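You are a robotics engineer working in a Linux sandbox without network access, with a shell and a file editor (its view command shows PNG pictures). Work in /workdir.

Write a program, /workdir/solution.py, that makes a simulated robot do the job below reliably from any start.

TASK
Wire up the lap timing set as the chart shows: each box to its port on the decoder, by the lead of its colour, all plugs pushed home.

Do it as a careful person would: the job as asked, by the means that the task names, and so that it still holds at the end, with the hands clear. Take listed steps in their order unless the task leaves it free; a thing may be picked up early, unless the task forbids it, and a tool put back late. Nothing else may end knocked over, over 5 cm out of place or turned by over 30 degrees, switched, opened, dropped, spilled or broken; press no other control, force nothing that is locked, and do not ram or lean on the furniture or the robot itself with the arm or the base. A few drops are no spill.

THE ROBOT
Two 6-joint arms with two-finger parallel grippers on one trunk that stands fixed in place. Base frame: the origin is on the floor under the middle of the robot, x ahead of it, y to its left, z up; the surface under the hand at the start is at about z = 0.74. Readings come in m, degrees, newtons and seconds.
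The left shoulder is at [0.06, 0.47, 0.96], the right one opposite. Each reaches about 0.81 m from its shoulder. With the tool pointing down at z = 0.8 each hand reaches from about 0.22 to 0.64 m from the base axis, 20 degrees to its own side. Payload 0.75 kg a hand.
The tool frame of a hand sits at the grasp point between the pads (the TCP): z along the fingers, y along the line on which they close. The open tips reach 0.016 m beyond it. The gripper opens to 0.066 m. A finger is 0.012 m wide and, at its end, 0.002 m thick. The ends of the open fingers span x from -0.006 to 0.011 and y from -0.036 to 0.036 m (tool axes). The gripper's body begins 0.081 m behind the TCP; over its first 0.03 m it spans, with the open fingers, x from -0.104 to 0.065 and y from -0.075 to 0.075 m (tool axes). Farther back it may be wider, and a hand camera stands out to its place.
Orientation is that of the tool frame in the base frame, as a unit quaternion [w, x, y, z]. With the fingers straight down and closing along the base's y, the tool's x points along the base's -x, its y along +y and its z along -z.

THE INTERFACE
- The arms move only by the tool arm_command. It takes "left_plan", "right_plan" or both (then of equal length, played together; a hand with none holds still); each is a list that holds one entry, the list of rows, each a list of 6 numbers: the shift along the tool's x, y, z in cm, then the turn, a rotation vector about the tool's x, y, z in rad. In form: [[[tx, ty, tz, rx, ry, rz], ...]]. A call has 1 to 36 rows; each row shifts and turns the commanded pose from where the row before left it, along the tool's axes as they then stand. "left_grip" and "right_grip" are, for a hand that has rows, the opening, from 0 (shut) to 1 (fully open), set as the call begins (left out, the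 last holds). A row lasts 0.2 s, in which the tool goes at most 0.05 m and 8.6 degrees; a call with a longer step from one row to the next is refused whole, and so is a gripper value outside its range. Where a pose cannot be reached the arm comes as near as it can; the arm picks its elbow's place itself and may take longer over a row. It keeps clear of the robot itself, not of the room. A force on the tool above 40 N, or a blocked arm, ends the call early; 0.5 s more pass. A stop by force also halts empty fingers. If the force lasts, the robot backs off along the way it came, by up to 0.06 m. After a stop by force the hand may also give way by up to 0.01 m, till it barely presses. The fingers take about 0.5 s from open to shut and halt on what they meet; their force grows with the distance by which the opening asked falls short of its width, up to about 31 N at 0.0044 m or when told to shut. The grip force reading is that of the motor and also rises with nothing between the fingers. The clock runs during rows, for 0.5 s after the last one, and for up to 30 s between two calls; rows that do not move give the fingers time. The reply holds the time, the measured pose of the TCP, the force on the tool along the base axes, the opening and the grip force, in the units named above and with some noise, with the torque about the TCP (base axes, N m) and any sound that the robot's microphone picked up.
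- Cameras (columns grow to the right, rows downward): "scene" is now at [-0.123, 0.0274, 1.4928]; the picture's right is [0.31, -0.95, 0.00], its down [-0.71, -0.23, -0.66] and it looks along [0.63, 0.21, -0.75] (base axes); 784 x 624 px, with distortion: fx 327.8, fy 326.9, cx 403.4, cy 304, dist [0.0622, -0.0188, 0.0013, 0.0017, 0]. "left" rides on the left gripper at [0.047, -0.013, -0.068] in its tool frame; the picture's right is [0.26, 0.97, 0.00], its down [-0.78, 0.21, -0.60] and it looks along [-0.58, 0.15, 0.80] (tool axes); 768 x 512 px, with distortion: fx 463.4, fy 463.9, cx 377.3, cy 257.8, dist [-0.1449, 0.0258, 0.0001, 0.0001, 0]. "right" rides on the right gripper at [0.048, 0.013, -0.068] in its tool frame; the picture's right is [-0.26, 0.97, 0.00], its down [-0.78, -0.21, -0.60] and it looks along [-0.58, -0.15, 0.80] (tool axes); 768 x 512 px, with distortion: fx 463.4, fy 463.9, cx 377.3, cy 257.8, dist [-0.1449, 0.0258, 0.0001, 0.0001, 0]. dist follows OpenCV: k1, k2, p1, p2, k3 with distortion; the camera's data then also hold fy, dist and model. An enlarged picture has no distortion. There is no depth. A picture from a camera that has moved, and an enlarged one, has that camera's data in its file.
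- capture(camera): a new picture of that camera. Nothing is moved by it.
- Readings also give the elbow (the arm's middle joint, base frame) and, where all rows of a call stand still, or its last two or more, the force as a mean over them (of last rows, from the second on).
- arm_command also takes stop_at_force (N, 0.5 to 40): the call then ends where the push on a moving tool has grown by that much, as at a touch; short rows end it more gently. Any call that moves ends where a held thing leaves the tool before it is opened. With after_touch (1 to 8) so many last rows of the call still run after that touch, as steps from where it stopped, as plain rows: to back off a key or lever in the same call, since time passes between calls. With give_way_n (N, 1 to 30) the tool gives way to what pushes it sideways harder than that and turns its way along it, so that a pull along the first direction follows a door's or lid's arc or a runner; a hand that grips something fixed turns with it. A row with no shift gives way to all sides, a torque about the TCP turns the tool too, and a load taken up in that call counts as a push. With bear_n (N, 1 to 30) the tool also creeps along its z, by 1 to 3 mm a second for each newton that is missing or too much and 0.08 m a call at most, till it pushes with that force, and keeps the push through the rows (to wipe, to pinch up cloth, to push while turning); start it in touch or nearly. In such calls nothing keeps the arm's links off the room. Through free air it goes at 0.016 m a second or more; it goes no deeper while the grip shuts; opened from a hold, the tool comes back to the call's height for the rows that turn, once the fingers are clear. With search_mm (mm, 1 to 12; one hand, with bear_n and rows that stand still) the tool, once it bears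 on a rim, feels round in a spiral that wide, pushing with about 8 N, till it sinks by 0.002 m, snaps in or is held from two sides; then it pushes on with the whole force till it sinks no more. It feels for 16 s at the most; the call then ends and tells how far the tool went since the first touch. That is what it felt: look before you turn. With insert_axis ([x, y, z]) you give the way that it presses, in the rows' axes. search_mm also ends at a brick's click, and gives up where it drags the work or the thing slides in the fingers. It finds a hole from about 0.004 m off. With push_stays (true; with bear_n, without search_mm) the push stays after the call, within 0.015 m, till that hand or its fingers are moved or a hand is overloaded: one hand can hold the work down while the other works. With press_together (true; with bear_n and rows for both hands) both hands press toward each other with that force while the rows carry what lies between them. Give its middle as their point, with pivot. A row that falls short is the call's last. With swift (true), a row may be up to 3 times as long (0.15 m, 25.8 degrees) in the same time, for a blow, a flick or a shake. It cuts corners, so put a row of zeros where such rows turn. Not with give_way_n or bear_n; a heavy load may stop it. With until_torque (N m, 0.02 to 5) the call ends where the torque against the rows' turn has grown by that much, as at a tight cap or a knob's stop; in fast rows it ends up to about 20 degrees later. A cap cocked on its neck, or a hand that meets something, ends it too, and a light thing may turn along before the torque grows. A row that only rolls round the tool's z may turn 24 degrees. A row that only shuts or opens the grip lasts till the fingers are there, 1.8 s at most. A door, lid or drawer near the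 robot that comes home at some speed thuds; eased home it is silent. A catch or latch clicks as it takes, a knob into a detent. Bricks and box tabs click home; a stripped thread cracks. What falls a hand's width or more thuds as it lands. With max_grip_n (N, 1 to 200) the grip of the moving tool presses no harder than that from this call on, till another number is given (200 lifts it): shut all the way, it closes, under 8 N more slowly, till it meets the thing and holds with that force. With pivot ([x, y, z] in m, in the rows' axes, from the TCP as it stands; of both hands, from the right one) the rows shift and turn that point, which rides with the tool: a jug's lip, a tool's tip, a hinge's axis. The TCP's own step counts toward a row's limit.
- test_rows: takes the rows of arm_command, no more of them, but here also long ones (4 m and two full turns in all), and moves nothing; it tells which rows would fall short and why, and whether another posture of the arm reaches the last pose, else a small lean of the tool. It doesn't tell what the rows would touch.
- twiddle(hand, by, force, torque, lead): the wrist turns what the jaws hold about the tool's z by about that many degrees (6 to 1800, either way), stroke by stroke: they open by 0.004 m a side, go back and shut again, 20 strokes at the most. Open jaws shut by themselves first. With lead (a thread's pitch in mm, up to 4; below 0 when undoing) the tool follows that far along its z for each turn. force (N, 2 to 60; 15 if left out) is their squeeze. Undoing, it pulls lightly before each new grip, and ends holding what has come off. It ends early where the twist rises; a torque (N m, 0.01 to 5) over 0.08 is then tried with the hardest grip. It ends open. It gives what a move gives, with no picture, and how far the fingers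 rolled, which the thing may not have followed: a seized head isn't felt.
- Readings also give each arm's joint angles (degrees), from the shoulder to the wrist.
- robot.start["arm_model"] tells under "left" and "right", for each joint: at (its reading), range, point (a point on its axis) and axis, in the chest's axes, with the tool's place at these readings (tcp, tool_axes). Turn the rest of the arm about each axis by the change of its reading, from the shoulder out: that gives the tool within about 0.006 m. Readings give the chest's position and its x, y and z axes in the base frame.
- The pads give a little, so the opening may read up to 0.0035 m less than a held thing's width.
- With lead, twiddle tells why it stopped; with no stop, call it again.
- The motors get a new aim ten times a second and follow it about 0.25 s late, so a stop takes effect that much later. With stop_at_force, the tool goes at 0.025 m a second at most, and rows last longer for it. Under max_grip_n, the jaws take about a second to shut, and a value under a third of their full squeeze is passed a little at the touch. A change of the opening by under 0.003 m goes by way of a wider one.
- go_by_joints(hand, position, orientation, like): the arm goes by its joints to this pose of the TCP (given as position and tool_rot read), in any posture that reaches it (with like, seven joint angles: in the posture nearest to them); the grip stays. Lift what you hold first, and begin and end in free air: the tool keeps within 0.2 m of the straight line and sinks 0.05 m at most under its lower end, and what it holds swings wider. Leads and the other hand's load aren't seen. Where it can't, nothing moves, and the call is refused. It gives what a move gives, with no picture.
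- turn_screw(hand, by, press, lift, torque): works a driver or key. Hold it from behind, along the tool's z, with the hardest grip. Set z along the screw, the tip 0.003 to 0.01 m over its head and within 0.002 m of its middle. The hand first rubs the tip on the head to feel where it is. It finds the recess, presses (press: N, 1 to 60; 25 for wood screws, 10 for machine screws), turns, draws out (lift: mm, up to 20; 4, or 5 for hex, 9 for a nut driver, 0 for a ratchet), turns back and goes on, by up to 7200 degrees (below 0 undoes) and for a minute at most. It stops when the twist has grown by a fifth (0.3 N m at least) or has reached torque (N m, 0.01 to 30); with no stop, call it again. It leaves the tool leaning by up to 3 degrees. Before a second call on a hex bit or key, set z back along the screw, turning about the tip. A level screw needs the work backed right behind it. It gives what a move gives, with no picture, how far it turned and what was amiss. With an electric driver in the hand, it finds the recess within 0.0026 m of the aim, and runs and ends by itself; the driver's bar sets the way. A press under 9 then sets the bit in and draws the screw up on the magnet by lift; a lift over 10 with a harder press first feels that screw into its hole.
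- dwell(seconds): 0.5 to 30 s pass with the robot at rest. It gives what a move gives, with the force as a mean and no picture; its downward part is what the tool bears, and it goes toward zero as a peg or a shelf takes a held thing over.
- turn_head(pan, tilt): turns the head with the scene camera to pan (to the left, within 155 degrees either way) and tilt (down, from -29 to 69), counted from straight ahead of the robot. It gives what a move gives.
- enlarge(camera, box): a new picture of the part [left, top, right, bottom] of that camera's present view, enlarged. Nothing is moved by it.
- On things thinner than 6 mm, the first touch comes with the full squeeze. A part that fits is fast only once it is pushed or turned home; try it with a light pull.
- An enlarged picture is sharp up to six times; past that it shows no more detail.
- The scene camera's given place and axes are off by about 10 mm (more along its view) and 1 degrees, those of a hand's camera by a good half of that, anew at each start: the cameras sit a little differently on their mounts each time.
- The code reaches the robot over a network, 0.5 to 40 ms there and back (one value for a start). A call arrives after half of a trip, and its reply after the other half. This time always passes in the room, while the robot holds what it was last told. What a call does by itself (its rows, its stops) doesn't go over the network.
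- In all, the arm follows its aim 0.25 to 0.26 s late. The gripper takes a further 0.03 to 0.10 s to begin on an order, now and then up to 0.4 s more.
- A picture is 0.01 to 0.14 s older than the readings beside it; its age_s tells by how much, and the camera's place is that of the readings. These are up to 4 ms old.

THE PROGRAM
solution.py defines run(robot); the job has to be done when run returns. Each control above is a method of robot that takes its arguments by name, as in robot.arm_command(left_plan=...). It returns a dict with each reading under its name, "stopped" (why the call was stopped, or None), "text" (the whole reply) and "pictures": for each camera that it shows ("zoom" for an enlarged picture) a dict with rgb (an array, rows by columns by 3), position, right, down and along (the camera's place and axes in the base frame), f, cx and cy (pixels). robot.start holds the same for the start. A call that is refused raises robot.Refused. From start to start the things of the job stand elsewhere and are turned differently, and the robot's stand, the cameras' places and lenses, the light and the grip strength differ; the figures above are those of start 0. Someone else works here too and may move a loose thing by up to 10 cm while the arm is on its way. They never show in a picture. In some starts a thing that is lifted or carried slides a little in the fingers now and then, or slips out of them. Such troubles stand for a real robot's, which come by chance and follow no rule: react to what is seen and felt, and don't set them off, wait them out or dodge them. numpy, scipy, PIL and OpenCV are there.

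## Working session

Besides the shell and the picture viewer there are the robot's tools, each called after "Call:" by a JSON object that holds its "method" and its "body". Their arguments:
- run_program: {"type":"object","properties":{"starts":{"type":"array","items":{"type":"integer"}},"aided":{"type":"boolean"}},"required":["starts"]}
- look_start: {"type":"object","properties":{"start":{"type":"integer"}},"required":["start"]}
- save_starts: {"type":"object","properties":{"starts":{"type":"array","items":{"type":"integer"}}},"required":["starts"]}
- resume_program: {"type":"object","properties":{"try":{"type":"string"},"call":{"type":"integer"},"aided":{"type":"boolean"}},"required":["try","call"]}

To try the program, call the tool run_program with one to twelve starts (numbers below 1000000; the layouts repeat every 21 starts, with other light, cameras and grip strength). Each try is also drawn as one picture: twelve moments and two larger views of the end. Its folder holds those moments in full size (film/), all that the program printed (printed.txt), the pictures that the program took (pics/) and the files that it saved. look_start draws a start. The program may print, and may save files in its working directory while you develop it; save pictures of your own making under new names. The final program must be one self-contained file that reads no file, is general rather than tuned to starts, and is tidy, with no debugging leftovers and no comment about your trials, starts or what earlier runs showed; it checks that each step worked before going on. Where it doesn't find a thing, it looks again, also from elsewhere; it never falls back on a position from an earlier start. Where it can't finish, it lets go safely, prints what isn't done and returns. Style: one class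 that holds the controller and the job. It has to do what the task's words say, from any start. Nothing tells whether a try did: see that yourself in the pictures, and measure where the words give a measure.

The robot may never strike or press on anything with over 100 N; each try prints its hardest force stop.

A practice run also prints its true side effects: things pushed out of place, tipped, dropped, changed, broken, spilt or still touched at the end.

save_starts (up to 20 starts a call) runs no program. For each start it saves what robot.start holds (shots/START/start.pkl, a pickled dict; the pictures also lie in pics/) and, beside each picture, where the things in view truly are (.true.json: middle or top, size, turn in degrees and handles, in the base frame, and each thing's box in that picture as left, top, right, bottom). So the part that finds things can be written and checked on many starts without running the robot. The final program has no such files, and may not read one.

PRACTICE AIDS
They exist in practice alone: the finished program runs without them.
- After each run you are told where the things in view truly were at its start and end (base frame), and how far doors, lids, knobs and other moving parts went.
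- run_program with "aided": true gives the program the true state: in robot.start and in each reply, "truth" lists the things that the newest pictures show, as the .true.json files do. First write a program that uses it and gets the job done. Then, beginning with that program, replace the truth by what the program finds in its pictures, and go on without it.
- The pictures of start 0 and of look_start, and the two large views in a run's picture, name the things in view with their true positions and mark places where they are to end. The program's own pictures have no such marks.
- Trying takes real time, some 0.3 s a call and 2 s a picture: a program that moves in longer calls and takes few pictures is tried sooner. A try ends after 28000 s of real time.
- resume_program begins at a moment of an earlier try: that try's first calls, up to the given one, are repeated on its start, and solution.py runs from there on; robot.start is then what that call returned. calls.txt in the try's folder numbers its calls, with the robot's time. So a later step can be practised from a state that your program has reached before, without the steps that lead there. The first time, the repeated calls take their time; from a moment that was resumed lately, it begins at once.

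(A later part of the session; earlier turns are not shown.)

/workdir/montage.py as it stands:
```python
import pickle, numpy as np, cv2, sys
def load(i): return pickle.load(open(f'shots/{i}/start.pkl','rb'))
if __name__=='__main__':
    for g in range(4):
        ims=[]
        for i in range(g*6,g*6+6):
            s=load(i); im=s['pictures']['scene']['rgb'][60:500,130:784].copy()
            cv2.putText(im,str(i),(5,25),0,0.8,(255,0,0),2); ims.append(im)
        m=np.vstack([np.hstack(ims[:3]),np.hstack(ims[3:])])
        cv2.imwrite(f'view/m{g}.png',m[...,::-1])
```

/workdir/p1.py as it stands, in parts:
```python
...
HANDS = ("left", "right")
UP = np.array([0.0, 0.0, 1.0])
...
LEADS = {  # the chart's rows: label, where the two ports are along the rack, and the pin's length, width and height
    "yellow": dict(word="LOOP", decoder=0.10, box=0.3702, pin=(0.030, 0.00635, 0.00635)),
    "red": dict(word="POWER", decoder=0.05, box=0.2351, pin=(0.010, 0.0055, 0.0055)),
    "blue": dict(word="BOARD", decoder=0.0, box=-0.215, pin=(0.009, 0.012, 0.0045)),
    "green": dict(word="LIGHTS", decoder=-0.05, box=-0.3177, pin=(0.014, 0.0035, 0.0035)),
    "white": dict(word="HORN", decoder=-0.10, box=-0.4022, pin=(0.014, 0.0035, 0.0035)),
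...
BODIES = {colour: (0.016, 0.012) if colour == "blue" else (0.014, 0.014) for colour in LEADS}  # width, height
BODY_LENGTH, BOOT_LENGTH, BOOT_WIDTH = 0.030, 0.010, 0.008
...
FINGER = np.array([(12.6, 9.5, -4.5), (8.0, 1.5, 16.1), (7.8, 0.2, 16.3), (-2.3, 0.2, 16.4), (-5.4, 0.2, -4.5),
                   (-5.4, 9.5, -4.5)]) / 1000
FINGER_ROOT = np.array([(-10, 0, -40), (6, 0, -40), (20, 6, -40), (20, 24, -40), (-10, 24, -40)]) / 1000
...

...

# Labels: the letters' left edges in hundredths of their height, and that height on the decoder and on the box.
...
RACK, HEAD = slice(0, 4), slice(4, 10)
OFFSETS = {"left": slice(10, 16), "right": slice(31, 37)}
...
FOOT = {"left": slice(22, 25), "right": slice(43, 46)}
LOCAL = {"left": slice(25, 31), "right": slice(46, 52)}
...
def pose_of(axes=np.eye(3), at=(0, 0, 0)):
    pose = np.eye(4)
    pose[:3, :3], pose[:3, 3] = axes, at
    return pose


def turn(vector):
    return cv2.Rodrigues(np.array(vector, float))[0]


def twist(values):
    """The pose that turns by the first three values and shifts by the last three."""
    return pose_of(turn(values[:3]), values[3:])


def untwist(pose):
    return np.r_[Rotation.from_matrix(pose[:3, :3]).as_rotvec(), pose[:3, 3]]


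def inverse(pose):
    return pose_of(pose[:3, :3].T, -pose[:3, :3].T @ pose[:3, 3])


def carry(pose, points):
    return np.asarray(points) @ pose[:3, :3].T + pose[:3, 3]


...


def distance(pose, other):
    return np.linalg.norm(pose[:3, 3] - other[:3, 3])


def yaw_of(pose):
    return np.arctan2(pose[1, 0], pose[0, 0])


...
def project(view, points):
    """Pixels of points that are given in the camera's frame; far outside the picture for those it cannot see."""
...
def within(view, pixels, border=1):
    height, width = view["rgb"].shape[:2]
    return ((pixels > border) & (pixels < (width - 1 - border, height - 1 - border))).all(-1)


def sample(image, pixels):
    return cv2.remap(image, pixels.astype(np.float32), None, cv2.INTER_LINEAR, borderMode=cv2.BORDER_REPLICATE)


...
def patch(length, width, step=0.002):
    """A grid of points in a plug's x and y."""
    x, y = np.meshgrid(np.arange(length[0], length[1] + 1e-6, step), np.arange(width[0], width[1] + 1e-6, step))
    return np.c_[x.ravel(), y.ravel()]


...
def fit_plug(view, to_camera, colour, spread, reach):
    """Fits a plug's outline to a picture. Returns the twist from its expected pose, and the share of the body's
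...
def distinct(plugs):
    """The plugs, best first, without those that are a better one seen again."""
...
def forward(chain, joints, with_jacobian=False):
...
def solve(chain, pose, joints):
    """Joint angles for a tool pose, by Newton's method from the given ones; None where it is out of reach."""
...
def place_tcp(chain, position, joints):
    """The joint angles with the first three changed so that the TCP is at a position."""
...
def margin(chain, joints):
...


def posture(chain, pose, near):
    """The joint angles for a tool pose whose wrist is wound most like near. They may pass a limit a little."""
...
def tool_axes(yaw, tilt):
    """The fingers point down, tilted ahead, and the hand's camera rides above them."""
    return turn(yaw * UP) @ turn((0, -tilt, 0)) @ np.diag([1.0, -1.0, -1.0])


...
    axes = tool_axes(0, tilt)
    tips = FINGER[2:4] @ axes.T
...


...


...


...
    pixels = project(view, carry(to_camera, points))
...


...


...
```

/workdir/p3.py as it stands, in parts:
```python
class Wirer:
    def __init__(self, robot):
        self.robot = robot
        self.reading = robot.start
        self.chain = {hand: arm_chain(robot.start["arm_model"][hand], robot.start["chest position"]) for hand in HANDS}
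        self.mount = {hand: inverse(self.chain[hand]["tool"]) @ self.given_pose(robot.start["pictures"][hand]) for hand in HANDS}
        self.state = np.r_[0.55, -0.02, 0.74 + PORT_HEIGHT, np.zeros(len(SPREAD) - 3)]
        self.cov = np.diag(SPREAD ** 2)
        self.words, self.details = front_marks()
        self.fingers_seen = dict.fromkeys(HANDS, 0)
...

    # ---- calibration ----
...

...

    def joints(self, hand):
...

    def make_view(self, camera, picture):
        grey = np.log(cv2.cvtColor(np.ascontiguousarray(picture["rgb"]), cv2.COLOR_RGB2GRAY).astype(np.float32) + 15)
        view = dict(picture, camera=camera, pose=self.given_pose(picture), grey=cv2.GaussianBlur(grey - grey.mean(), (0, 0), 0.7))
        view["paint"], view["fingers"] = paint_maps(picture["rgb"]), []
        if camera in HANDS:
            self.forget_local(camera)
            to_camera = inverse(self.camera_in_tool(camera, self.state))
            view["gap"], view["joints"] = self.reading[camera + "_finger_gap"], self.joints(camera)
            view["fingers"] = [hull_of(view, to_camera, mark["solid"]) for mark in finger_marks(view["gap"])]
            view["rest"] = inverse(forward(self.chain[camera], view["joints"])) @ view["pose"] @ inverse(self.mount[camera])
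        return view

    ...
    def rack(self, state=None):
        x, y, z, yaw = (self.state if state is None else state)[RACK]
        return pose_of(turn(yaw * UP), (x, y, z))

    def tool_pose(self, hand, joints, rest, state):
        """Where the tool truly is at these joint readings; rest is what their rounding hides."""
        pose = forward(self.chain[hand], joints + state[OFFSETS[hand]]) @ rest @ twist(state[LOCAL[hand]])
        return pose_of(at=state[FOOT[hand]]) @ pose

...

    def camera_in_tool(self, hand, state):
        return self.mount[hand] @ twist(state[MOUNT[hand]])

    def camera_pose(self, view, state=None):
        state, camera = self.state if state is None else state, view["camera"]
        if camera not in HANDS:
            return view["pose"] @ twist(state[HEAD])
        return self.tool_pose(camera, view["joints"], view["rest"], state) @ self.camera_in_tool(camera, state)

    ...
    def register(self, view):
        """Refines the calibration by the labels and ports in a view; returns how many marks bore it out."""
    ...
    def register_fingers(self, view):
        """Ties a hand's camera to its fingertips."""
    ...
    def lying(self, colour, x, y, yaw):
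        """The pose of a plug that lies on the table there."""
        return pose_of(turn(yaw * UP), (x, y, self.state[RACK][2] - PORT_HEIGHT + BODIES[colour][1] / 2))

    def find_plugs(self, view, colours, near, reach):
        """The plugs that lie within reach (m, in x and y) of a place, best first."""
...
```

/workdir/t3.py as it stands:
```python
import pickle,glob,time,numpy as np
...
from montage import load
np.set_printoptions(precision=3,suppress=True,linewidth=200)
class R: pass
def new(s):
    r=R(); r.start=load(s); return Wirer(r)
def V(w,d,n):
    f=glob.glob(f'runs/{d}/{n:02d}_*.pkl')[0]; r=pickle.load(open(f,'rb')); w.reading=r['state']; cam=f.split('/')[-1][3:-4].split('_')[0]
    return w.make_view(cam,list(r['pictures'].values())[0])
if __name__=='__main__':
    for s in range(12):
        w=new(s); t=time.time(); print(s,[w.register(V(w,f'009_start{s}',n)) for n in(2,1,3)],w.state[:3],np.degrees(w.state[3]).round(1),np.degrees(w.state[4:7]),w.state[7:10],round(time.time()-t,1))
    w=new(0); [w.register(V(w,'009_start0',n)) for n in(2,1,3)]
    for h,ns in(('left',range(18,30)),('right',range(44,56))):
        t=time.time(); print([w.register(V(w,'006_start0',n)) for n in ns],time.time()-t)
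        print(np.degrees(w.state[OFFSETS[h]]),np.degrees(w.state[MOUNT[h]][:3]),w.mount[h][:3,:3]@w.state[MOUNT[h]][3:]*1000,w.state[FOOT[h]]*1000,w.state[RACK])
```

View /workdir/runs/008_start0/film.png

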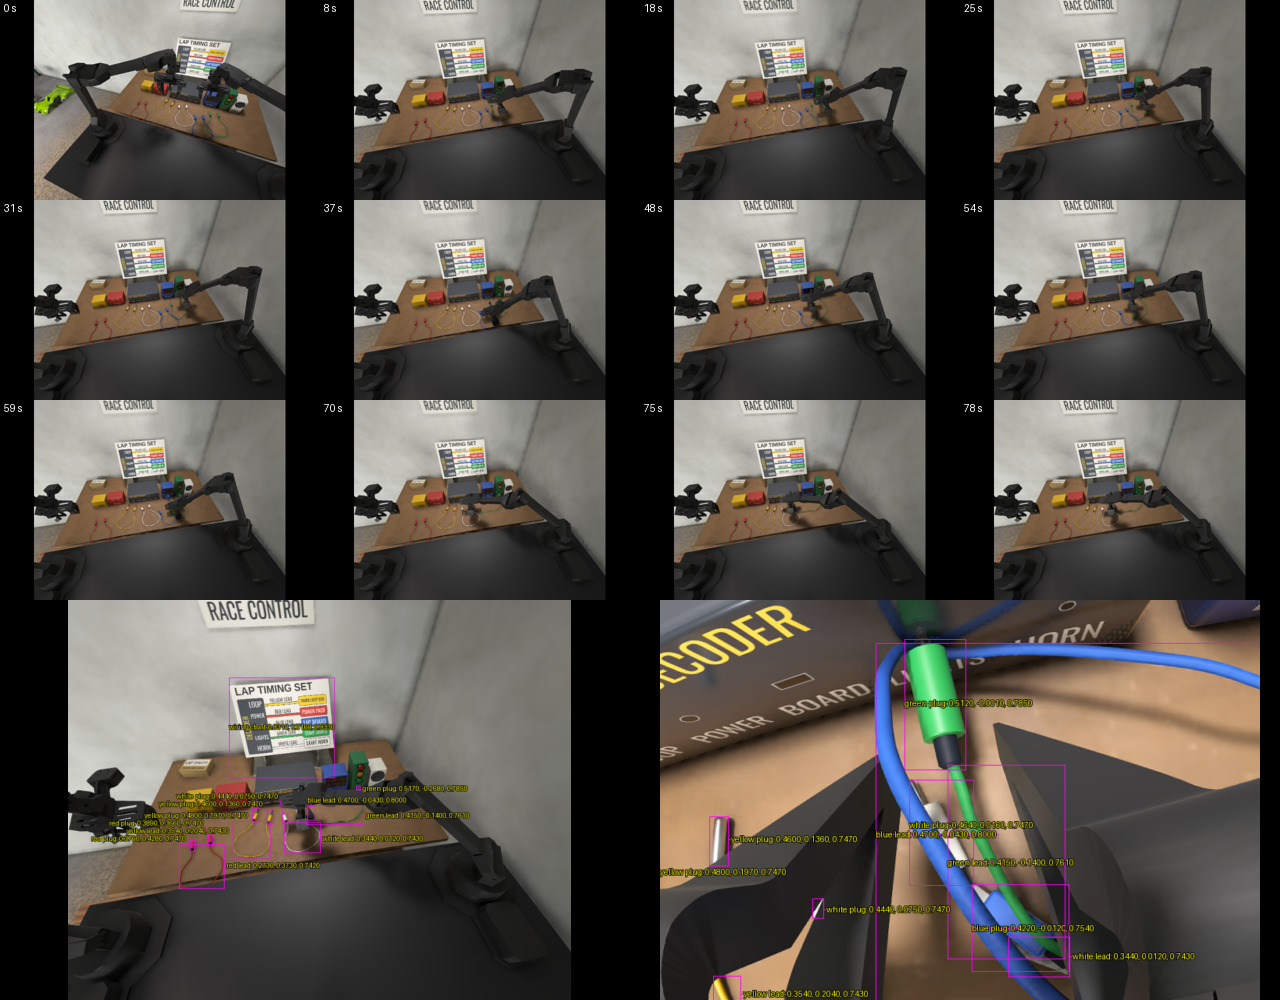

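```bash
cd /workdir && python3 - <<'E'
s=open('p1.py').read()
s=s.replace('''TIP_CLEARANCE = 0.0015

''','''
''')
s=s.replace('''(-10, 24, -40)]) / 1000
''','''(-10, 24, -40)]) / 1000
GRIPPER = np.array([(x, side * y, z) for side in (-1, 1)  # its corners that stand out farthest
                    for x, y, z in ((8, 16, 16), (-3, 16, 16), (25, 75, -81), (-25, 75, -81), (65, 35, -62), (-104, 40, -103))]) / 1000
FULL_GAP, TIP_CLEARANCE = 0.066, 0.0015

TILT = np.radians(40)  # of the fingers from the vertical, so that the hand stays behind the plug it pushes in
HOVER, CLOSE_LOOK, CRUISE = 0.085, 0.035, 0.875  # two heights over a grasp, and the TCP's z while it travels
GATE = 0.026  # from the tip to the port, where the held plug is measured for the last time
PARK = (0.34, 0.47, 1.0)
USUAL_JOINTS = np.radians([40, 30, 110, 100, -25, 100])
USUAL_FRICTION = np.radians([(0, -0.5, -0.3), (0.18, 0.8, 0.35)])  # three big joints: their sag, and their play each way
ON_TABLE = (0.001, 0.05, 0.15, 0.005, 0.005, 0.002)  # how far a plug may be from where it is expected, as a twist
IN_HAND = (0.001, 0.1, 0.012, 0.004, 0.0007, 0.003)
IN_PORT = (0.001, 0.03, 0.03, 0.004, 0.0007, 0.0007)
''')
s=s.replace('''def distance(pose, other):''','''def shifted(pose, x=0.0, y=0.0, z=0.0):
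    """The pose moved along the axes of the frame that it is given in."""
    return pose_of(at=(x, y, z)) @ pose


def distance(pose, other):''')
s=s.replace('''def grasp_of(colour, tilt, along=0.0):
    """The tool's pose in a lying plug's frame, with the pads this far ahead of the body's middle."""
    axes = tool_axes(0, tilt)
    tips = FINGER[2:4] @ axes.T
    return pose_of(axes, (along - tips[:, 0].mean() + 0.0035, 0, TIP_CLEARANCE - tips[:, 2].min() - BODIES[colour][1] / 2))
''','''def grasp_of(colour, tilt=TILT, along=0.0, skew=0.0):
    """The tool's pose in a lying plug's frame, with the pads this far ahead of the body's middle and turned by skew."""
    axes = tool_axes(0, tilt)
    tips = FINGER[2:4] @ axes.T
    place = (0.0055 * np.sin(tilt) - tips[:, 0].mean(), 0, TIP_CLEARANCE - tips[:, 2].min() - BODIES[colour][1] / 2)
    return pose_of(turn(skew * UP), (along, 0, 0)) @ pose_of(axes, place)


def between_pads(held):
    """A plug's pose in the tool's frame, centred and squared as the shut fingers leave it."""
    axis = held[:3, 0] * (1, 0, 1)
    axis, side = axis / np.linalg.norm(axis), np.array([0, np.sign(held[1, 1]), 0])
    return pose_of(np.c_[axis, side, np.cross(axis, side)], held[:3, 3] * (1, 0, 1))


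def tip_of(colour):
    return BODY_LENGTH / 2 + LEADS[colour]["pin"][0]


def paint_at(view, to_camera, points, colours):
    """How surely any of the colours shows at each of the points."""
    pixels = project(view, carry(to_camera, points))
    return np.max([sample(view["paint"][colour], pixels[None])[0] for colour in colours], axis=0) * within(view, pixels)


def flanks(view, to_camera, length, width=(0.010, 0.014)):
    """How much cable shows beside a stretch of a plug, to its left and to its right (m of a cable's run along it)."""
    strip = np.insert(patch(length, width, 0.001), 2, 0.007, axis=1)
    return np.array([paint_at(view, to_camera, strip * (1, side, 1), LEADS).mean() for side in (1, -1)]) * np.ptp(length)


class Setback(Exception):
    """A step has not worked."""
''')
s=s.replace('''    """How far the nearest joint is from its limit, or the arm from being stretched out."""
    return min((joints - chain["limits"][:, 0]).min(), (chain["limits"][:, 1] - joints).min(), (joints[2] - 0.3) / 2)''','''    """How far the nearest joint is from its limit, or the elbow or the wrist from being straight."""
    return min((joints - chain["limits"][:, 0]).min(), (chain["limits"][:, 1] - joints).min(), (joints[2] - 0.3) / 2,
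               1.5 * abs(joints[4]) - 0.03)''')
open('p1.py','w').write(s)
s=open('p3.py').read()
s=s.replace('''        self.fingers_seen = dict.fromkeys(HANDS, 0)
''','''        self.fingers_seen = dict.fromkeys(HANDS, 0)
        self.command = {hand: self.tcp(hand) for hand in HANDS}
        self.aim = {hand: self.joints(hand) for hand in HANDS}
        self.friction = {hand: USUAL_FRICTION.copy() for hand in HANDS}
        self.open_ports = [(colour, side) for colour in LEADS for side in ("decoder", "box")]
        self.setbacks = dict.fromkeys(self.open_ports, 0)
        self.overview = []
        self.held = None  # the pose in the tool's frame of the plug that the working hand holds
''')
s=s.replace('''    def joints(self, hand):
        return np.radians(self.reading[hand + "_joint angles"])[self.chain[hand]["turning"]]
''','''    def tcp(self, hand):
        """The tool's pose as the motors read it."""
        axes = Rotation.from_quat(self.reading[hand + "_tool_rot"], scalar_first=True).as_matrix()
        return pose_of(axes, self.reading[hand + "_position"])

    def joints(self, hand):
        """The joint readings, sharpened by the TCP's position, which is given more finely."""
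        rounded = np.radians(self.reading[hand + "_joint angles"])[self.chain[hand]["turning"]]
        return place_tcp(self.chain[hand], self.reading[hand + "_position"], rounded)
''')
s=s.replace('''    def camera_in_tool(self, hand, state):''','''    def tool(self, hand):
        return self.tool_pose(hand, self.joints(hand), np.eye(4), self.state)

    def camera_in_tool(self, hand, state):''')
open('p3.py','w').write(s)
E
cat > p4.py <<'E'

    # ---- moving ----

    def joints_for(self, hand, pose, near=USUAL_JOINTS):
        """The joint readings at which the tool truly has a pose; None where that is out of reach."""
        read = shifted(pose, *-self.state[FOOT[hand]]) @ inverse(twist(self.state[LOCAL[hand]]))
        joints = posture(self.chain[hand], read, near)
        return None if joints is None else joints - self.state[OFFSETS[hand]]

    def ease(self, hand, *poses):
        """How far the arm stays from its limits on a short way through these poses; below zero if it cannot go it."""
        if max(carry(inverse(self.rack()) @ pose, GRIPPER)[:, 0].max() for pose in poses) > -0.002:
            return -1.0
        postures = [self.joints_for(hand, pose) for pose in poses]
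        if any(joints is None for joints in postures) or np.ptp([joints[3:] for joints in postures], axis=0).max() > 2.2:
            return -1.0
        return min(margin(self.chain[hand], joints) for joints in postures)

    def send(self, hand, rows, **options):
        """One arm command. Returns why it ended early, if it did."""
        self.reading = self.robot.arm_command(**{hand + "_plan": [np.array(rows, float).tolist()]}, **options)
        if self.reading["stopped"]:
            self.command[hand], self.aim[hand] = self.tcp(hand), self.joints(hand)
        return self.reading["stopped"]

    def grip(self, hand, gap):
        self.send(hand, np.zeros((3, 6)), **{hand + "_grip": gap / FULL_GAP})
        return self.reading[hand + "_finger_gap"]

    def drive(self, hand, goals, **options):
        """Leads the arm through joint goals: the TCP goes straight and the wrist's joints turn evenly.

        The aim runs ahead of each big joint by what sag and friction swallow; each move sharpens that guess."""
        chain, joints, (sag, play) = self.chain[hand], self.joints(hand), self.friction[hand]
        lag, sense, rows = (self.aim[hand] - joints)[:3], np.zeros(3), []
        for goal in goals:
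            start, (begin, end) = joints, (forward(chain, angles)[:3, 3] for angles in (joints, goal))
            stride = 0.04 if self.held is None else 0.025
            count = int(max(np.linalg.norm(end - begin) / stride, np.abs(goal - start).max() / 0.16)) + 1
            for share in np.arange(1, count + 1) / count:
                station = place_tcp(chain, begin + share * (end - begin), start + share * (goal - start))
                step, joints = (station - joints)[:3], station
                sense = np.where(np.abs(step) > 0.001, np.sign(step), sense)
                lag = np.where(np.abs(step) > 0.001, sag + play * sense, lag)
                self.aim[hand] = (station + np.r_[lag, 0, 0, 0]).clip(*(chain["limits"] + (0.005, -0.005)).T)
                rows += self.rows_to(hand, forward(chain, self.aim[hand]))
        for first in range(0, len(rows), 35):
            stopped = self.send(hand, rows[first:first + 35] + [np.zeros(6)], **options)
            if stopped:
                raise Setback(f"the {hand} arm {stopped}")
        surprise = ((self.aim[hand] - self.joints(hand))[:3] - sag - play * sense).clip(-0.015, 0.015) * np.abs(sense)
        sag += (0.9 if len(rows) > 3 else 0.55) * surprise
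        play += (0.0 if len(rows) > 3 else 0.3) * surprise * sense
        play[:] = play.clip(0.4 * USUAL_FRICTION[1], 1.6 * USUAL_FRICTION[1])

    def rows_to(self, hand, pose):
        """Rows that take the commanded pose to another."""
        step, rows = untwist(inverse(self.command[hand]) @ pose), []
        for left in range(int(max(np.linalg.norm(step[:3]) / 0.14, np.linalg.norm(step[3:]) / 0.047)) + 1, 0, -1):
            step = untwist(inverse(self.command[hand]) @ pose) / left
            self.command[hand] = self.command[hand] @ twist(step)
            rows.append(np.r_[100 * step[3:], step[:3]])
        return rows

    def move(self, hand, *poses, **options):
        """Takes the tool through true poses, or as near to their orientations as the wrist goes."""
        chain, goals = self.chain[hand], []
        for pose in poses:
            near = USUAL_JOINTS if self.held is None else (goals or [self.joints(hand)])[-1]
            joints = self.joints_for(hand, pose, near)
            if joints is None:
                raise Setback(f"the {hand} arm cannot reach {np.round(pose[:3, 3], 2)}")
            allowed = joints.clip(*(chain["limits"] + (0.02, -0.02)).T)
            goals.append(place_tcp(chain, forward(chain, joints)[:3, 3], allowed))
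        self.drive(hand, goals, **options)

    def settle(self, hand, pose, point, tolerance, tries=4):
        """Nudges the big joints until a point of the tool is where the pose has it, within a tolerance for each axis."""
        for left in range(tries, -1, -1):
            tool, joints = self.tool(hand), self.joints(hand)
            error = carry(pose, point) - carry(tool, point)
            if (np.abs(error) < tolerance).all() or not left:
                return np.abs(error)
            jacobian = forward(self.chain[hand], joints, True)[1][:, :3]
            lever = jacobian[3:] + np.cross(jacobian[:3].T, tool[:3, :3] @ point).T
            self.drive(hand, [np.r_[joints[:3] + 0.85 * np.linalg.solve(lever, error), self.aim[hand][3:]]])

    def cruising(self, pose):
        """The pose at the height for travel, and so far from the fronts that the hand may turn."""
        depth = carry(inverse(self.rack()), pose[:3, 3])[0]
        return shifted(pose, x=min(0, -0.07 - depth), z=max(0, CRUISE - pose[2, 3]))

    def fly(self, hand, pose, **options):
        """Up, across and down to a pose."""
        here = self.tool(hand)
        way = [self.cruising(here), self.cruising(pose)] if distance(here, pose) > 0.06 else []
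        self.move(hand, *way, pose, **options)

    def park(self, hand):
        """Takes the hand out of the head camera's view and unwinds its wrist."""
        outward = 1 if hand == "left" else -1
        pose = pose_of(tool_axes(0.35 * outward, TILT), np.multiply(PARK, (1, outward, 1)))
        here = self.tool(hand)
        if distance(here, pose) < 0.03:
            return
        joints = posture(self.chain[hand], pose, USUAL_JOINTS)
        if abs(np.sum((self.joints(hand) - joints)[[3, 5]])) < 1.5:
            self.move(hand, self.cruising(here), pose)
        else:
            self.move(hand, self.cruising(here), pose_of(tool_axes(np.pi, -0.3), pose[:3, 3]))
        if np.abs(self.joints(hand) - joints).max() > 0.4:
            turned = Rotation.from_matrix(pose[:3, :3]).as_quat(scalar_first=True)
            self.reading = self.robot.go_by_joints(hand=hand, position=pose[:3, 3].tolist(), orientation=turned.tolist(),
                                                   like=np.insert(np.degrees(joints), 2, 0).tolist())
            self.command[hand], self.aim[hand] = pose, joints

    # ---- looking ----

    def look(self, hand):
        view = self.make_view(hand, self.robot.capture(camera=hand)["pictures"][hand])
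        if self.fingers_seen[hand] < 2 and view["gap"] > 0.02:
            self.register_fingers(view)
        view["marks"] = self.register(view)
        return view

    def survey(self):
        """Three enlarged pictures from the head that cover the table and the fronts."""
        self.overview = []
        for middle in (0.0, 0.36, -0.36):
            y = self.state[RACK][1] + middle
            corners = np.array([(x, y + side, z) for x, z in ((0.25, 0.74), (0.60, 0.83)) for side in (-0.2, 0.2)])
            pixels = project(self.head, carry(inverse(self.head["pose"]), corners))
            size = np.array(self.head["rgb"].shape[1::-1])
            half = size * (np.ptp(pixels, axis=0) / size).max() / 2
            centre = ((pixels.min(0) + pixels.max(0)) / 2).clip(half, size - half)
            box = np.r_[centre - half, centre + half].astype(int).tolist()
            view = self.make_view("scene", self.robot.enlarge(camera="scene", box=box)["pictures"]["zoom"])
            view["middle"], view["marks"] = y, self.register(view)
            self.overview.append(view)

    def aim_head(self, pan=0.0, tilt=48.0):
        self.reading = self.robot.turn_head(pan=pan, tilt=tilt)
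        self.head = self.make_view("scene", self.robot.capture(camera="scene")["pictures"]["scene"])

    def calibrate(self, hand):
        """Shows the hand's camera the labels from many sides."""
        outward, good = 1 if hand == "left" else -1, 0
        for x, y, z, yaw, tilt in ((-0.09, 0.20, 0.10, 0, 45), (-0.12, 0.08, 0.13, 0, 62), (-0.12, 0.30, 0.13, 15, 62),
                                   (-0.10, 0.24, 0.09, -35, 55), (-0.10, 0.16, 0.09, 20, 50), (-0.06, 0.34, 0.05, 10, 42),
                                   (-0.06, 0.10, 0.05, -10, 42)):
            pose = self.rack() @ pose_of(tool_axes(np.radians(outward * yaw), np.radians(tilt)), (x, outward * y, z))
            if self.ease(hand, pose) > 0.03 and (good or z > 0.08):
                self.move(hand, pose, **{hand + "_grip": 0.45})
                good += self.look(hand)["marks"] > 0
        self.park(hand)
        return good >= 3 and self.fingers_seen[hand] > 0

    def loose_plugs(self):
        """The plugs that the head sees lying, as many of each colour as it has open ports."""
        wanted = [colour for colour, _ in self.open_ports]
        found = distinct([plug for view in self.overview
                          for plug in self.find_plugs(view, set(wanted), (0.39, view["middle"]), (0.17, 0.21))])
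        return [plug for colour in set(wanted) for plug in [plug for plug in found if plug["colour"] == colour][:wanted.count(colour)]]

    def spot_plug(self, view, plug, reach):
        """The plug as a hand's picture shows it, within reach of where it was thought to lie."""
        colour, to_camera, options = plug["colour"], inverse(self.camera_pose(view)), []
        for found in self.find_plugs(view, [colour], plug["pose"][:3, 3], (reach, reach))[:4]:
            shift, share = fit_plug(view, to_camera @ found["pose"], colour, ON_TABLE, 14)
            pose = found["pose"] @ twist(shift)
            if share > 0.4:
                merit = found["score"] + share - 6 * distance(pose, plug["pose"]) + 0.2 * pose[:3, 0] @ plug["pose"][:3, 0]
                options.append((merit, dict(plug, pose=pose)))
        if not options:
            raise Setback(f"the {colour} plug is not where it was seen")
        return max(options, key=lambda option: option[0])[1]

    def measure_held(self, hand, colour, reach):
        """Takes a picture of the held plug and updates its pose in the hand; returns the view and the fit's share."""
        view = self.look(hand)
        if view["gap"] < BODIES[colour][1] - 0.005:
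            self.held = None
            raise Setback(f"the {colour} plug has slipped out of the fingers")
        shift, share = fit_plug(view, inverse(self.camera_in_tool(hand, self.state)) @ self.held, colour, IN_HAND, reach)
        if share > 0.55:
            self.held = self.held @ twist(shift)
        return view, share

    # ---- planning ----

    def seat(self, port, roll=0.0, gap=0.0):
        """A plug's pose when it is home in a port, or this far short of it."""
        colour, side = port
        return self.rack() @ pose_of(turn((roll, 0, 0)), (-BODY_LENGTH / 2 - gap, LEADS[colour][side], 0))

    def choose_roll(self, hand, port, grasp):
        """The easiest roll of the hand about a plug that goes into a port, as (cost, roll); None if there is none."""
        options = []
        for roll in np.radians((0,) if port[0] == "blue" else (0, 10, -10, 20, -20)):
            gate = LEADS[port[0]]["pin"][0] + GATE
            ease = self.ease(hand, self.seat(port, roll) @ grasp, self.seat(port, roll, gate) @ grasp)
            if ease > 0.05:
                options.append((0.15 * abs(roll) + max(0, 0.2 - ease), roll))
        return min(options, default=None)

    def choose_skew(self, hand, plug, tilt=TILT, flip=0.0, least=0.04):
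        """The easiest turn of the hand against a lying plug, as (cost, skew); None if there is none."""
        options = []
        for skew in np.radians((0, 7, -7, 14, -14, 22, -22)):
            tool = self.level(plug) @ grasp_of(plug["colour"], tilt, 0.0, flip + skew)
            ease = self.ease(hand, tool, shifted(tool, z=HOVER))
            if ease > least:
                options.append((0.3 * abs(skew) + max(0, 0.14 - ease), flip + skew))
            if ease > 0.14:
                break
        return min(options, default=None)

    def level(self, plug):
        """A lying plug's pose without its pitch, and no lower than the table allows."""
        pose = self.lying(plug["colour"], *plug["pose"][:2, 3], yaw_of(plug["pose"]))
        return shifted(pose, z=max(0, plug["pose"][2, 3] - pose[2, 3] - 0.001))

    def pairings(self, plugs):
        """Which plug may go to which port. The left plug of a lead takes the left port, so that no loop forms."""
        pairs = []
        for plug in plugs:
            ports = sorted((port for port in self.open_ports if port[0] == plug["colour"]), key=lambda port: LEADS[port[0]][port[1]])
            for other in plugs:
                if other["colour"] == plug["colour"] and other is not plug:
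                    ahead = plug["pose"][:3, 0] + other["pose"][:3, 0] + (0.3, 0, 0)
                    ports = [ports[int(np.cross(ahead, (plug["pose"] - other["pose"])[:3, 3])[2] > 0)]]
            pairs += [(plug, port) for port in ports]
        return pairs

    def choose_job(self, plugs):
        """The next plug, its port and the hand that takes it there; no hand if it has to be shifted first."""
        jobs = []
        for plug, port in self.pairings(plugs):
            way = (self.seat(port) - plug["pose"])[1, 3]
            cost = abs(way) + 0.3 * self.setbacks[port]
            for other in plugs:
                across = (other["pose"] - plug["pose"])[1, 3]
                if other["colour"] == plug["colour"] and across * way > 0 and abs(way) > abs(across):
                    cost += 0.4
            jobs.append((cost + 0.6, plug, port, None))
            for hand in HANDS:
                roll = self.choose_roll(hand, port, grasp_of(port[0]))
                skew = roll and self.choose_skew(hand, plug)
                if skew:
                    jobs.append((cost + roll[0] + skew[0], plug, port, hand))
        return min(jobs, key=lambda job: job[0])[1:]

    def clutter(self, pose, colour):
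        """How much of other leads the head sees around a place on the table."""
        view = min(self.overview, key=lambda view: abs(view["middle"] - pose[1, 3]))
        points = np.insert(patch((-0.04, tip_of(colour) + 0.005), (-0.022, 0.022)), 2, 0, axis=1)
        return paint_at(view, inverse(self.camera_pose(view)) @ pose, points, set(LEADS) - {colour}).mean()

    def choose_shift(self, plug, port):
        """A hand, its tilt and flip, and a place to lay a plug from which it can be taken to its port."""
        colour, (x, y) = plug["colour"], plug["pose"][:2, 3]
        takers = [hand for hand in HANDS if self.choose_roll(hand, port, grasp_of(colour))]
        grasps = [(skew[0] + 0.1 * (TILT - tilt), hand, tilt, flip, skew[1]) for hand in HANDS
                  for tilt, flip in ((TILT, 0), (TILT / 2, 0), (0, 0), (0, np.pi), (TILT / 2, np.pi))
                  for skew in [self.choose_skew(hand, plug, tilt, flip)] if skew]
        spots = [self.lying(colour, self.state[RACK][0] - back, y + aside, np.radians(yaw))
                 for back in (0.08, 0.11, 0.14, 0.17) for aside in np.arange(-0.24, 0.25, 0.03) for yaw in (-30, 0, 30)]
        costs = [distance(spot, plug["pose"]) + 0.5 * distance(spot, self.seat(port)) + 1.5 * self.clutter(spot, colour)
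                 + 0.05 * abs(yaw_of(inverse(spot) @ plug["pose"])) for spot in spots]
        for spot in (spots[index] for index in np.argsort(costs)):
            tries = [shifted(spot @ grasp_of(colour, skew=skew), y=aside) for skew in (-0.15, 0.15) for aside in (-0.015, 0.015)]
            if any(all(self.ease(taker, tool) > 0.05 for tool in tries) for taker in takers):
                for _, hand, tilt, flip, skew in sorted(grasps):
                    tool = spot @ grasp_of(colour, tilt, skew=flip)
                    if self.ease(hand, tool, shifted(tool, z=HOVER)) > 0.04:
                        return hand, tilt, flip, spot
        raise Setback(f"no hand can move the {colour} plug at {x:.2f}, {y:.2f}")

    # ---- handling plugs ----

    def pick(self, hand, plug, tilt=TILT, flip=0.0):
        """Homes in on a lying plug, grasps it and lifts it."""
        colour, along, height, reach = plug["colour"], -0.002, HOVER, 0.12

        def grasp():
            skew = self.choose_skew(hand, plug, tilt, flip, least=0.0)
            if not skew:
                raise Setback(f"the {colour} plug lies out of the {hand} hand's reach")
            gap = BODIES[colour][0] + 0.012 + 0.02 * abs(np.sin(skew[1]))
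            return self.level(plug) @ grasp_of(colour, tilt, along, skew[1]), gap
        for _ in range(5):
            tool, gap = grasp()
            self.fly(hand, shifted(tool, z=height), **{hand + "_grip": gap / FULL_GAP})
            view, before = self.look(hand), plug
            plug = self.spot_plug(view, plug, reach)
            steady = distance(plug["pose"], before["pose"]) < (0.025 if height == HOVER else 0.008)
            if steady and height == CLOSE_LOOK:
                break
            height = CLOSE_LOOK if steady else HOVER
        else:
            raise Setback(f"the {colour} plug does not lie still")
        to_camera = inverse(self.camera_pose(view)) @ plug["pose"]
        along = min((-0.002, -0.006, 0.002, -0.009),
                    key=lambda along: round(flanks(view, to_camera, (along - 0.012, along + 0.006)).sum() / 0.002))
        covered = flanks(view, to_camera, (along - 0.004, tip_of(colour) + 0.004)).min() > 0.0012
        tool, gap = grasp()
        self.move(hand, shifted(tool, z=0.014), **{hand + "_grip": gap / FULL_GAP})
        self.settle(hand, shifted(tool, z=0.014), (0, 0, 0.012), (0.002, 0.002, 0.005), 2)
        self.move(hand, tool)
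        self.settle(hand, tool, (0, 0, 0.012), (0.003, 0.003, 0.0017), 2)
        gap = self.grip(hand, 0.0)
        if abs(gap - BODIES[colour][0] + 0.0013) > 0.0016:
            raise Setback(f"the fingers shut to {gap * 1000:.1f} mm on the {colour} plug")
        tool = self.tool(hand)
        self.held = between_pads(inverse(tool) @ plug["pose"])
        way = [shifted(tool, z=0.004)]
        if covered:
            way.append(shifted(way[0], *(tool @ self.held)[:3, 0] * (-1, -1, 0) * (tip_of(colour) + 0.03)))
        self.move(hand, *way, shifted(way[-1], z=HOVER))
        for left in (2, 1, 0):
            view, share = self.measure_held(hand, colour, 45)
            if not self.hooked(view, colour):
                break
            if not left:
                raise Setback(f"a cable hangs on the {colour} plug")
            self.shed(hand)
        if share <= 0.55:
            raise Setback(f"the {colour} plug does not sit properly in the fingers")

    def hooked(self, view, colour):
        """Whether another lead's cable lies across the held plug."""
        to_camera = inverse(self.camera_in_tool(view["camera"], self.state)) @ self.held
        length = (-0.005, tip_of(colour))
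        top = np.insert(patch(length, (-0.002, 0.002), 0.001), 2, 0.004, axis=1)
        over = paint_at(view, to_camera, top, set(LEADS) - {colour}).mean() * np.ptp(length)
        return over > 0.0015 and flanks(view, to_camera, (length[0] - 0.005, length[1]), (0.009, 0.011)).min() > 0.0012

    def shed(self, hand):
        """Dips the held plug's tip and draws it back, so that what hangs on it slides off."""
        tool = self.tool(hand)
        plug = tool @ self.held
        dipped = pose_of(turn(0.8 * plug[:3, 1]) @ tool[:3, :3], tool[:3, 3])
        back = plug[:3, 0] * (-0.06, -0.06, 0)
        self.move(hand, shifted(dipped, *back / 2 - 0.02 * UP), shifted(dipped, *back * 1.5 - 0.02 * UP), shifted(tool, *back))

    def lay(self, hand, spot):
        """Lays the held plug down, drawing it forward so that its cable trails behind."""
        tool = shifted(spot @ inverse(self.held), z=0.002)
        behind = shifted(tool, *spot[:3, 0] * -0.05 + 0.03 * UP)
        self.fly(hand, behind if self.ease(hand, behind) > 0 else shifted(tool, z=0.03))
        self.move(hand, shifted(tool, z=0.01))
        self.move(hand, tool)
        self.let_go(hand)

    def let_go(self, hand):
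        """Opens the fingers and draws them back along themselves."""
        self.held = None
        self.grip(hand, 0.027)
        tool = self.tool(hand)
        self.move(hand, shifted(tool, *-0.04 * tool[:3, 2]))

    def plug_in(self, hand, port):
        """Carries the held plug to a port and pushes it home."""
        colour, pin = port[0], LEADS[port[0]]["pin"][0]
        roll = self.choose_roll(hand, port, inverse(self.held))
        if not roll:
            raise Setback(f"the {hand} hand cannot bring the {colour} plug to its port")

        def tool(gap):
            return self.seat(port, roll[1], pin + gap) @ inverse(self.held)
        self.fly(hand, shifted(tool(GATE), z=0.012))
        for search in (5, 7, 9):
            view, _ = self.measure_held(hand, colour, 30)
            if self.hooked(view, colour):
                raise Setback(f"a cable hangs on the {colour} plug")
            tip = carry(self.held, (tip_of(colour), 0, 0))
            self.move(hand, tool(0.009))
            self.settle(hand, tool(0.008), tip, (0.004, 0.0013, 0.0013))
            self.move(hand, tool(0.002))
            if self.push_home(hand, port, search):
                self.open_ports.remove(port)
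                return self.let_go(hand)
            self.move(hand, shifted(self.tool(hand), *-0.5 * GATE * self.rack()[:3, 0]), tool(GATE))
        raise Setback(f"the {colour} plug does not go into its port")

    def push_home(self, hand, port, search):
        """Lets the held plug feel its way into a port; tells whether it has snapped in and stands flush."""
        axis = self.tool(hand)[:3, :3].T @ self.rack()[:3, 0]
        for options in (dict(bear_n=15, search_mm=search), dict(bear_n=24, search_mm=2)):
            self.send(hand, np.zeros((3, 6)), insert_axis=axis.tolist(), **options)
            self.command[hand], self.aim[hand] = self.tcp(hand), self.joints(hand)
            short = -(inverse(self.seat(port)) @ self.tool(hand) @ self.held)[0, 3]
            if "snap" in self.reading.get("heard", "") and short < 0.003:
                return True
            if short > LEADS[port[0]]["pin"][0] - 0.003:
                break
        return False

    def recover(self, hand, colour):
        """Lays down what the hand still holds, and takes the hand off the table."""
        if self.held is not None:
            tool = self.tool(hand)
            plug = tool @ self.held
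            x = min(plug[0, 3], self.state[RACK][0] - 0.1)
            self.lay(hand, self.lying(colour, x, plug[1, 3], yaw_of(plug)))
        else:
            self.let_go(hand)

    # ---- the job ----

    def prepare(self):
        for hand in HANDS:
            self.park(hand)
        self.aim_head()
        self.survey()
        for hand in HANDS:
            self.calibrate(hand)

    def work(self, plug, port, hand):
        try:
            if hand:
                self.pick(hand, plug)
                self.plug_in(hand, port)
            else:
                hand, tilt, flip, spot = self.choose_shift(plug, port)
                self.pick(hand, plug, tilt, flip)
                self.lay(hand, spot)
        except Setback as setback:
            print(f"{port[0]} lead, {port[1]} end: {setback}")
            self.setbacks[port] += 1
            if hand:
                self.recover(hand, port[0])
        if hand:
            self.park(hand)

    def run(self):
        self.prepare()
        for _ in range(24):
            if not self.open_ports:
                break
            self.survey()
            plugs = self.loose_plugs()
            if not plugs:
                break
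            self.work(*self.choose_job(plugs))
        for colour, side in self.open_ports:
            print(f"Not done: the {colour} lead is not plugged into the {side}.")


def run(robot):
    Wirer(robot).run()
E
cat > dev.py <<'E'
"""Development wrapper: logs calls, keeps views, prints short traces."""
import pickle, time, traceback
import numpy as np, cv2
SRC=''.join(open('/workdir/'+f).read() for f in('p1.py','p3.py','p4.py'))
exec(compile(SRC,'core','exec'))
np.set_printoptions(precision=1,suppress=True,linewidth=200)
class Spy:
    def __init__(s,r,log): s.r=r; s.start=r.start; s.Refused=r.Refused; s.n=0; s.log=log; s.truth=None
    def __getattr__(s,name):
        def f(**kw):
            rep=getattr(s.r,name)(**kw); s.n+=1
            if rep.get('truth'): s.truth=rep['truth']
            s.log.append(dict(n=s.n,call=name,kw=kw,rep={k:v for k,v in rep.items() if k!='pictures'}))
            return rep
        return f
class Dev(Wirer):
    def __init__(s,robot):
        s.log=[]; s.lines=open('trace.txt','w'); s.views=[]
        super().__init__(Spy(robot,s.log))
    def t(s,*a): print(s.robot.n,*a,file=s.lines,flush=True)
    def make_view(s,camera,picture):
        v=super().make_view(camera,picture)
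        s.views.append(dict(n=s.robot.n,camera=camera,meta={k:x for k,x in picture.items() if k!='rgb'},reading={k:x for k,x in s.reading.items() if k not in('pictures','truth')},state=s.state.copy(),cov=s.cov.copy(),held=s.held,open=list(s.open_ports),truth=s.robot.truth))
        cv2.imwrite(f'v{s.robot.n:03d}.jpg',picture['rgb'][...,::-1],[1,96]); return v
    def look(s,hand):
        v=super().look(hand); s.t('  look marks',v['marks']); return v
    def drive(s,hand,goals,**o):
        q0=s.joints(hand); fr=s.friction[hand].copy()
        try: super().drive(hand,goals,**o)
        finally:
            q=s.joints(hand); ch=s.chain[hand]; A,B=forward(ch,q),forward(ch,goals[-1])
            s.log[-1].update(hand=hand,q0=q0,goals=goals,q=q,aim=s.aim[hand].copy(),fr=fr)
            s.t('    drive',hand[0],np.round(B[:3,3]*1000).astype(int),'err',(A-B)[:3,3]*1000,'rot %.1f'%np.degrees(np.linalg.norm(untwist(inverse(B)@A)[:3])),'q',np.round(np.degrees(q)).astype(int),'dq',np.degrees(q-goals[-1])[3:],'F',s.reading[hand+'_wrist_force'],s.reading['stopped'] or '')
    def spot_plug(s,view,plug,reach):
        p=super().spot_plug(view,plug,reach); s.t('  spot',p['pose'][:3,3]*1000,'yaw %.0f pitch %.0f'%(np.degrees(yaw_of(p['pose'])),np.degrees(np.arcsin(p['pose'][2,0]))),s.true(p['colour'],p['pose'])); return p
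    def true(s,c,pose):
        T=[t for t in s.robot.truth or [] if t['name']==c+' plug']
        if not T: return ''
        cen=carry(pose,((LEADS[c]['pin'][0]-.01)/2,0,0)); t=min(T,key=lambda t:np.linalg.norm(cen-t['centre']))
        return 'TRUTH err %s yaw %.0f tilt %s'%((cen-t['centre'])*1000,(t['yaw']+270)%360-180,t.get('tilt'))
    def measure_held(s,hand,colour,reach):
        b=s.held; v,share=super().measure_held(hand,colour,reach); d=untwist(inverse(b)@s.held)
        s.t('  held share %.2f'%share,np.degrees(d[:3]),d[3:]*1000,'gap',v['gap'],s.true(colour,s.tool(hand)@s.held)); return v,share
    def hooked(s,view,colour):
        h=super().hooked(view,colour)
        if h: s.t('  HOOKED'); s.events.append('hook')
        return h
    def grip(s,hand,gap):
        g=super().grip(hand,gap); s.t('  grip',gap,g); return g
    def push_home(s,hand,port,search):
        tip=lambda:(carry(inverse(s.rack())@s.tool(hand)@s.held,(tip_of(port[0]),0,0))-(0,LEADS[port[0]][port[1]],0))*1000
        a=tip(); n=s.robot.n; ok=super().push_home(hand,port,search)
        s.t('  push',ok,'tip',a,'->',tip(),[(l['rep'].get('heard'),(l['rep']['stopped'] or '')[30:75]) for l in s.log[n:]])
        if not ok: s.events.append('miss')
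        return ok
    def loose_plugs(s):
        P=super().loose_plugs(); s.t('SURVEY',[v['marks'] for v in s.overview],' '.join('%s(%d,%d,%d|%.1f)'%(p['colour'][0],*(p['pose'][:2,3]*1000),np.degrees(yaw_of(p['pose'])),p['score']) for p in sorted(P,key=lambda p:-p['pose'][1,3]))); return P
    def choose_shift(s,plug,port):
        r=super().choose_shift(plug,port); s.t('SHIFT',r[0],np.degrees(r[1:3]),r[3][:2,3]*1000,np.degrees(yaw_of(r[3]))); return r
    def work(s,plug,port,hand):
        s.events=[]; n=s.robot.n; s.t('JOB',port,hand,plug['pose'][:2,3]*1000,round(np.degrees(yaw_of(plug['pose']))))
        super().work(plug,port,hand); s.brief.append(f"{n}:{port[0][0]}{port[1][0]}{(hand or 'shift')[0].upper()}{'' if port not in s.open_ports else '!'}{''.join('+'+e for e in s.events)}")
    def prepare(s):
        super().prepare(); s.t('RACK',s.state[:3]*1000,np.degrees(s.state[3]),s.fingers_seen,[np.degrees(s.state[OFFSETS[h]]) for h in HANDS])
    def go(s,what=None):
        s.brief=[]; s.events=[]; t0=time.process_time()
        try: (what or Dev.run)(s)
        except Exception: print(traceback.format_exc()[-700:]); s.t(traceback.format_exc())
        finally:
            print(' '.join(s.brief),'| calls',s.robot.n,'cpu %.0f'%(time.process_time()-t0)); s.t('BRIEF',' '.join(s.brief))
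            pickle.dump(dict(log=s.log,views=s.views,start={k:v for k,v in s.robot.start.items()},state=s.state),open('log.pkl','wb'))
E
cat > solution.py <<'E'
import sys; sys.path.insert(0,'/workdir')
import dev
def run(robot):
    dev.Dev(robot).go()
E
cat > fake.py <<'E'
# kinematic stand-in for a quick smoke test of motion code
from t3 import *
exec(open('p1.py').read()+open('p3.py').read()+open('p4.py').read())
w=new(0); w.state,w.cov=pickle.load(open('w0.pkl','rb'))
for h in HANDS:
    for p in w.open_ports: print(h,p,w.choose_roll(h,p,grasp_of(p[0])))
w.overview=[]
for n,m in((2,0),(1,.36),(3,-.36)):
    v=V(w,'009_start0',n); v['middle']=m; w.overview.append(v)
t=time.time(); P=w.loose_plugs(); print(len(P),time.time()-t); j=w.choose_job(P); print(j,time.time()-t)
p=[p for p in P if p['colour']=='white' and p['pose'][1,3]>.05][0]; print(w.choose_shift(p,('white','box')),time.time()-t)
E
sed -i "s/exec(open('p1.py').read()+open('p3.py').read())/exec(open('p1.py').read()+open('p3.py').read()+open('p4.py').read())/" t3.py; python3 fake.py
```

```text
left ('yellow', 'decoder') (np.float64(0.0), np.float64(0.0))
left ('yellow', 'box') (np.float64(0.02617993877991494), np.float64(0.17453292519943295))
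left ('red', 'decoder') (np.float64(0.0), np.float64(0.0))
left ('red', 'box') (np.float64(0.0), np.float64(0.0))
left ('blue', 'decoder') (np.float64(0.0), np.float64(0.0))
left ('blue', 'box') None
left ('green', 'decoder') (np.float64(0.02617993877991494), np.float64(-0.17453292519943295))
left ('green', 'box') None
left ('white', 'decoder') (np.float64(0.08923790319425404), np.float64(-0.3490658503988659))
left ('white', 'box') None
right ('yellow', 'decoder') None
right ('yellow', 'box') None
right ('red', 'decoder') None
right ('red', 'box') None
right ('blue', 'decoder') None
right ('blue', 'box') (np.float64(0.0), np.float64(0.0))
right ('green', 'decoder') (np.float64(0.02598919955868456), np.float64(0.0))
right ('green', 'box') (np.float64(0.0), np.float64(0.0))
right ('white', 'decoder') (np.float64(0.0), np.float64(0.0))
right ('white', 'box') (np.float64(0.0), np.float64(0.0))
10 0.28051114082336426
({'colour': 'yellow', 'score': np.float32(1.4128217), 'pose': array([[ 0.961,  0.276,  0.   ,  0.458],
       [-0.276,  0.961,  0.   ,  0.136],
       [ 0.   ,  0.   ,  1.   ,  0.747],
       [ 0.   ,  0.   ,  0.   ,  1.   ]])}, ('yellow', 'decoder'), 'left') 1.7828247547149658
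('left', np.float64(0.6981317007977318), 0, array([[ 0.866, -0.5  ,  0.   ,  0.454],
       [ 0.5  ,  0.866,  0.   ,  0.043],
       [ 0.   ,  0.   ,  1.   ,  0.747],
       [ 0.   ,  0.   ,  0.   ,  1.   ]])) 2.272284507751465
```

```bash
cd /workdir && python3 - <<'E'
s=open('p4.py').read()
s=s.replace('''            near = USUAL_JOINTS if self.held is None else (goals or [self.joints(hand)])[-1]
            joints = self.joints_for(hand, pose, near)
''','''            joints = self.joints_for(hand, pose, (goals or [self.joints(hand)])[-1])
''')
s=s.replace('''        if abs(np.sum((self.joints(hand) - joints)[[3, 5]])) < 1.5:
            self.move(hand, self.cruising(here), pose)
        else:
            self.move(hand, self.cruising(here), pose_of(tool_axes(np.pi, -0.3), pose[:3, 3]))
''','''        self.drive(hand, [place_tcp(self.chain[hand], self.cruising(here)[:3, 3], self.joints(hand)), joints])
''')
open('p4.py','w').write(s)
E
```

```text
(no output)
```

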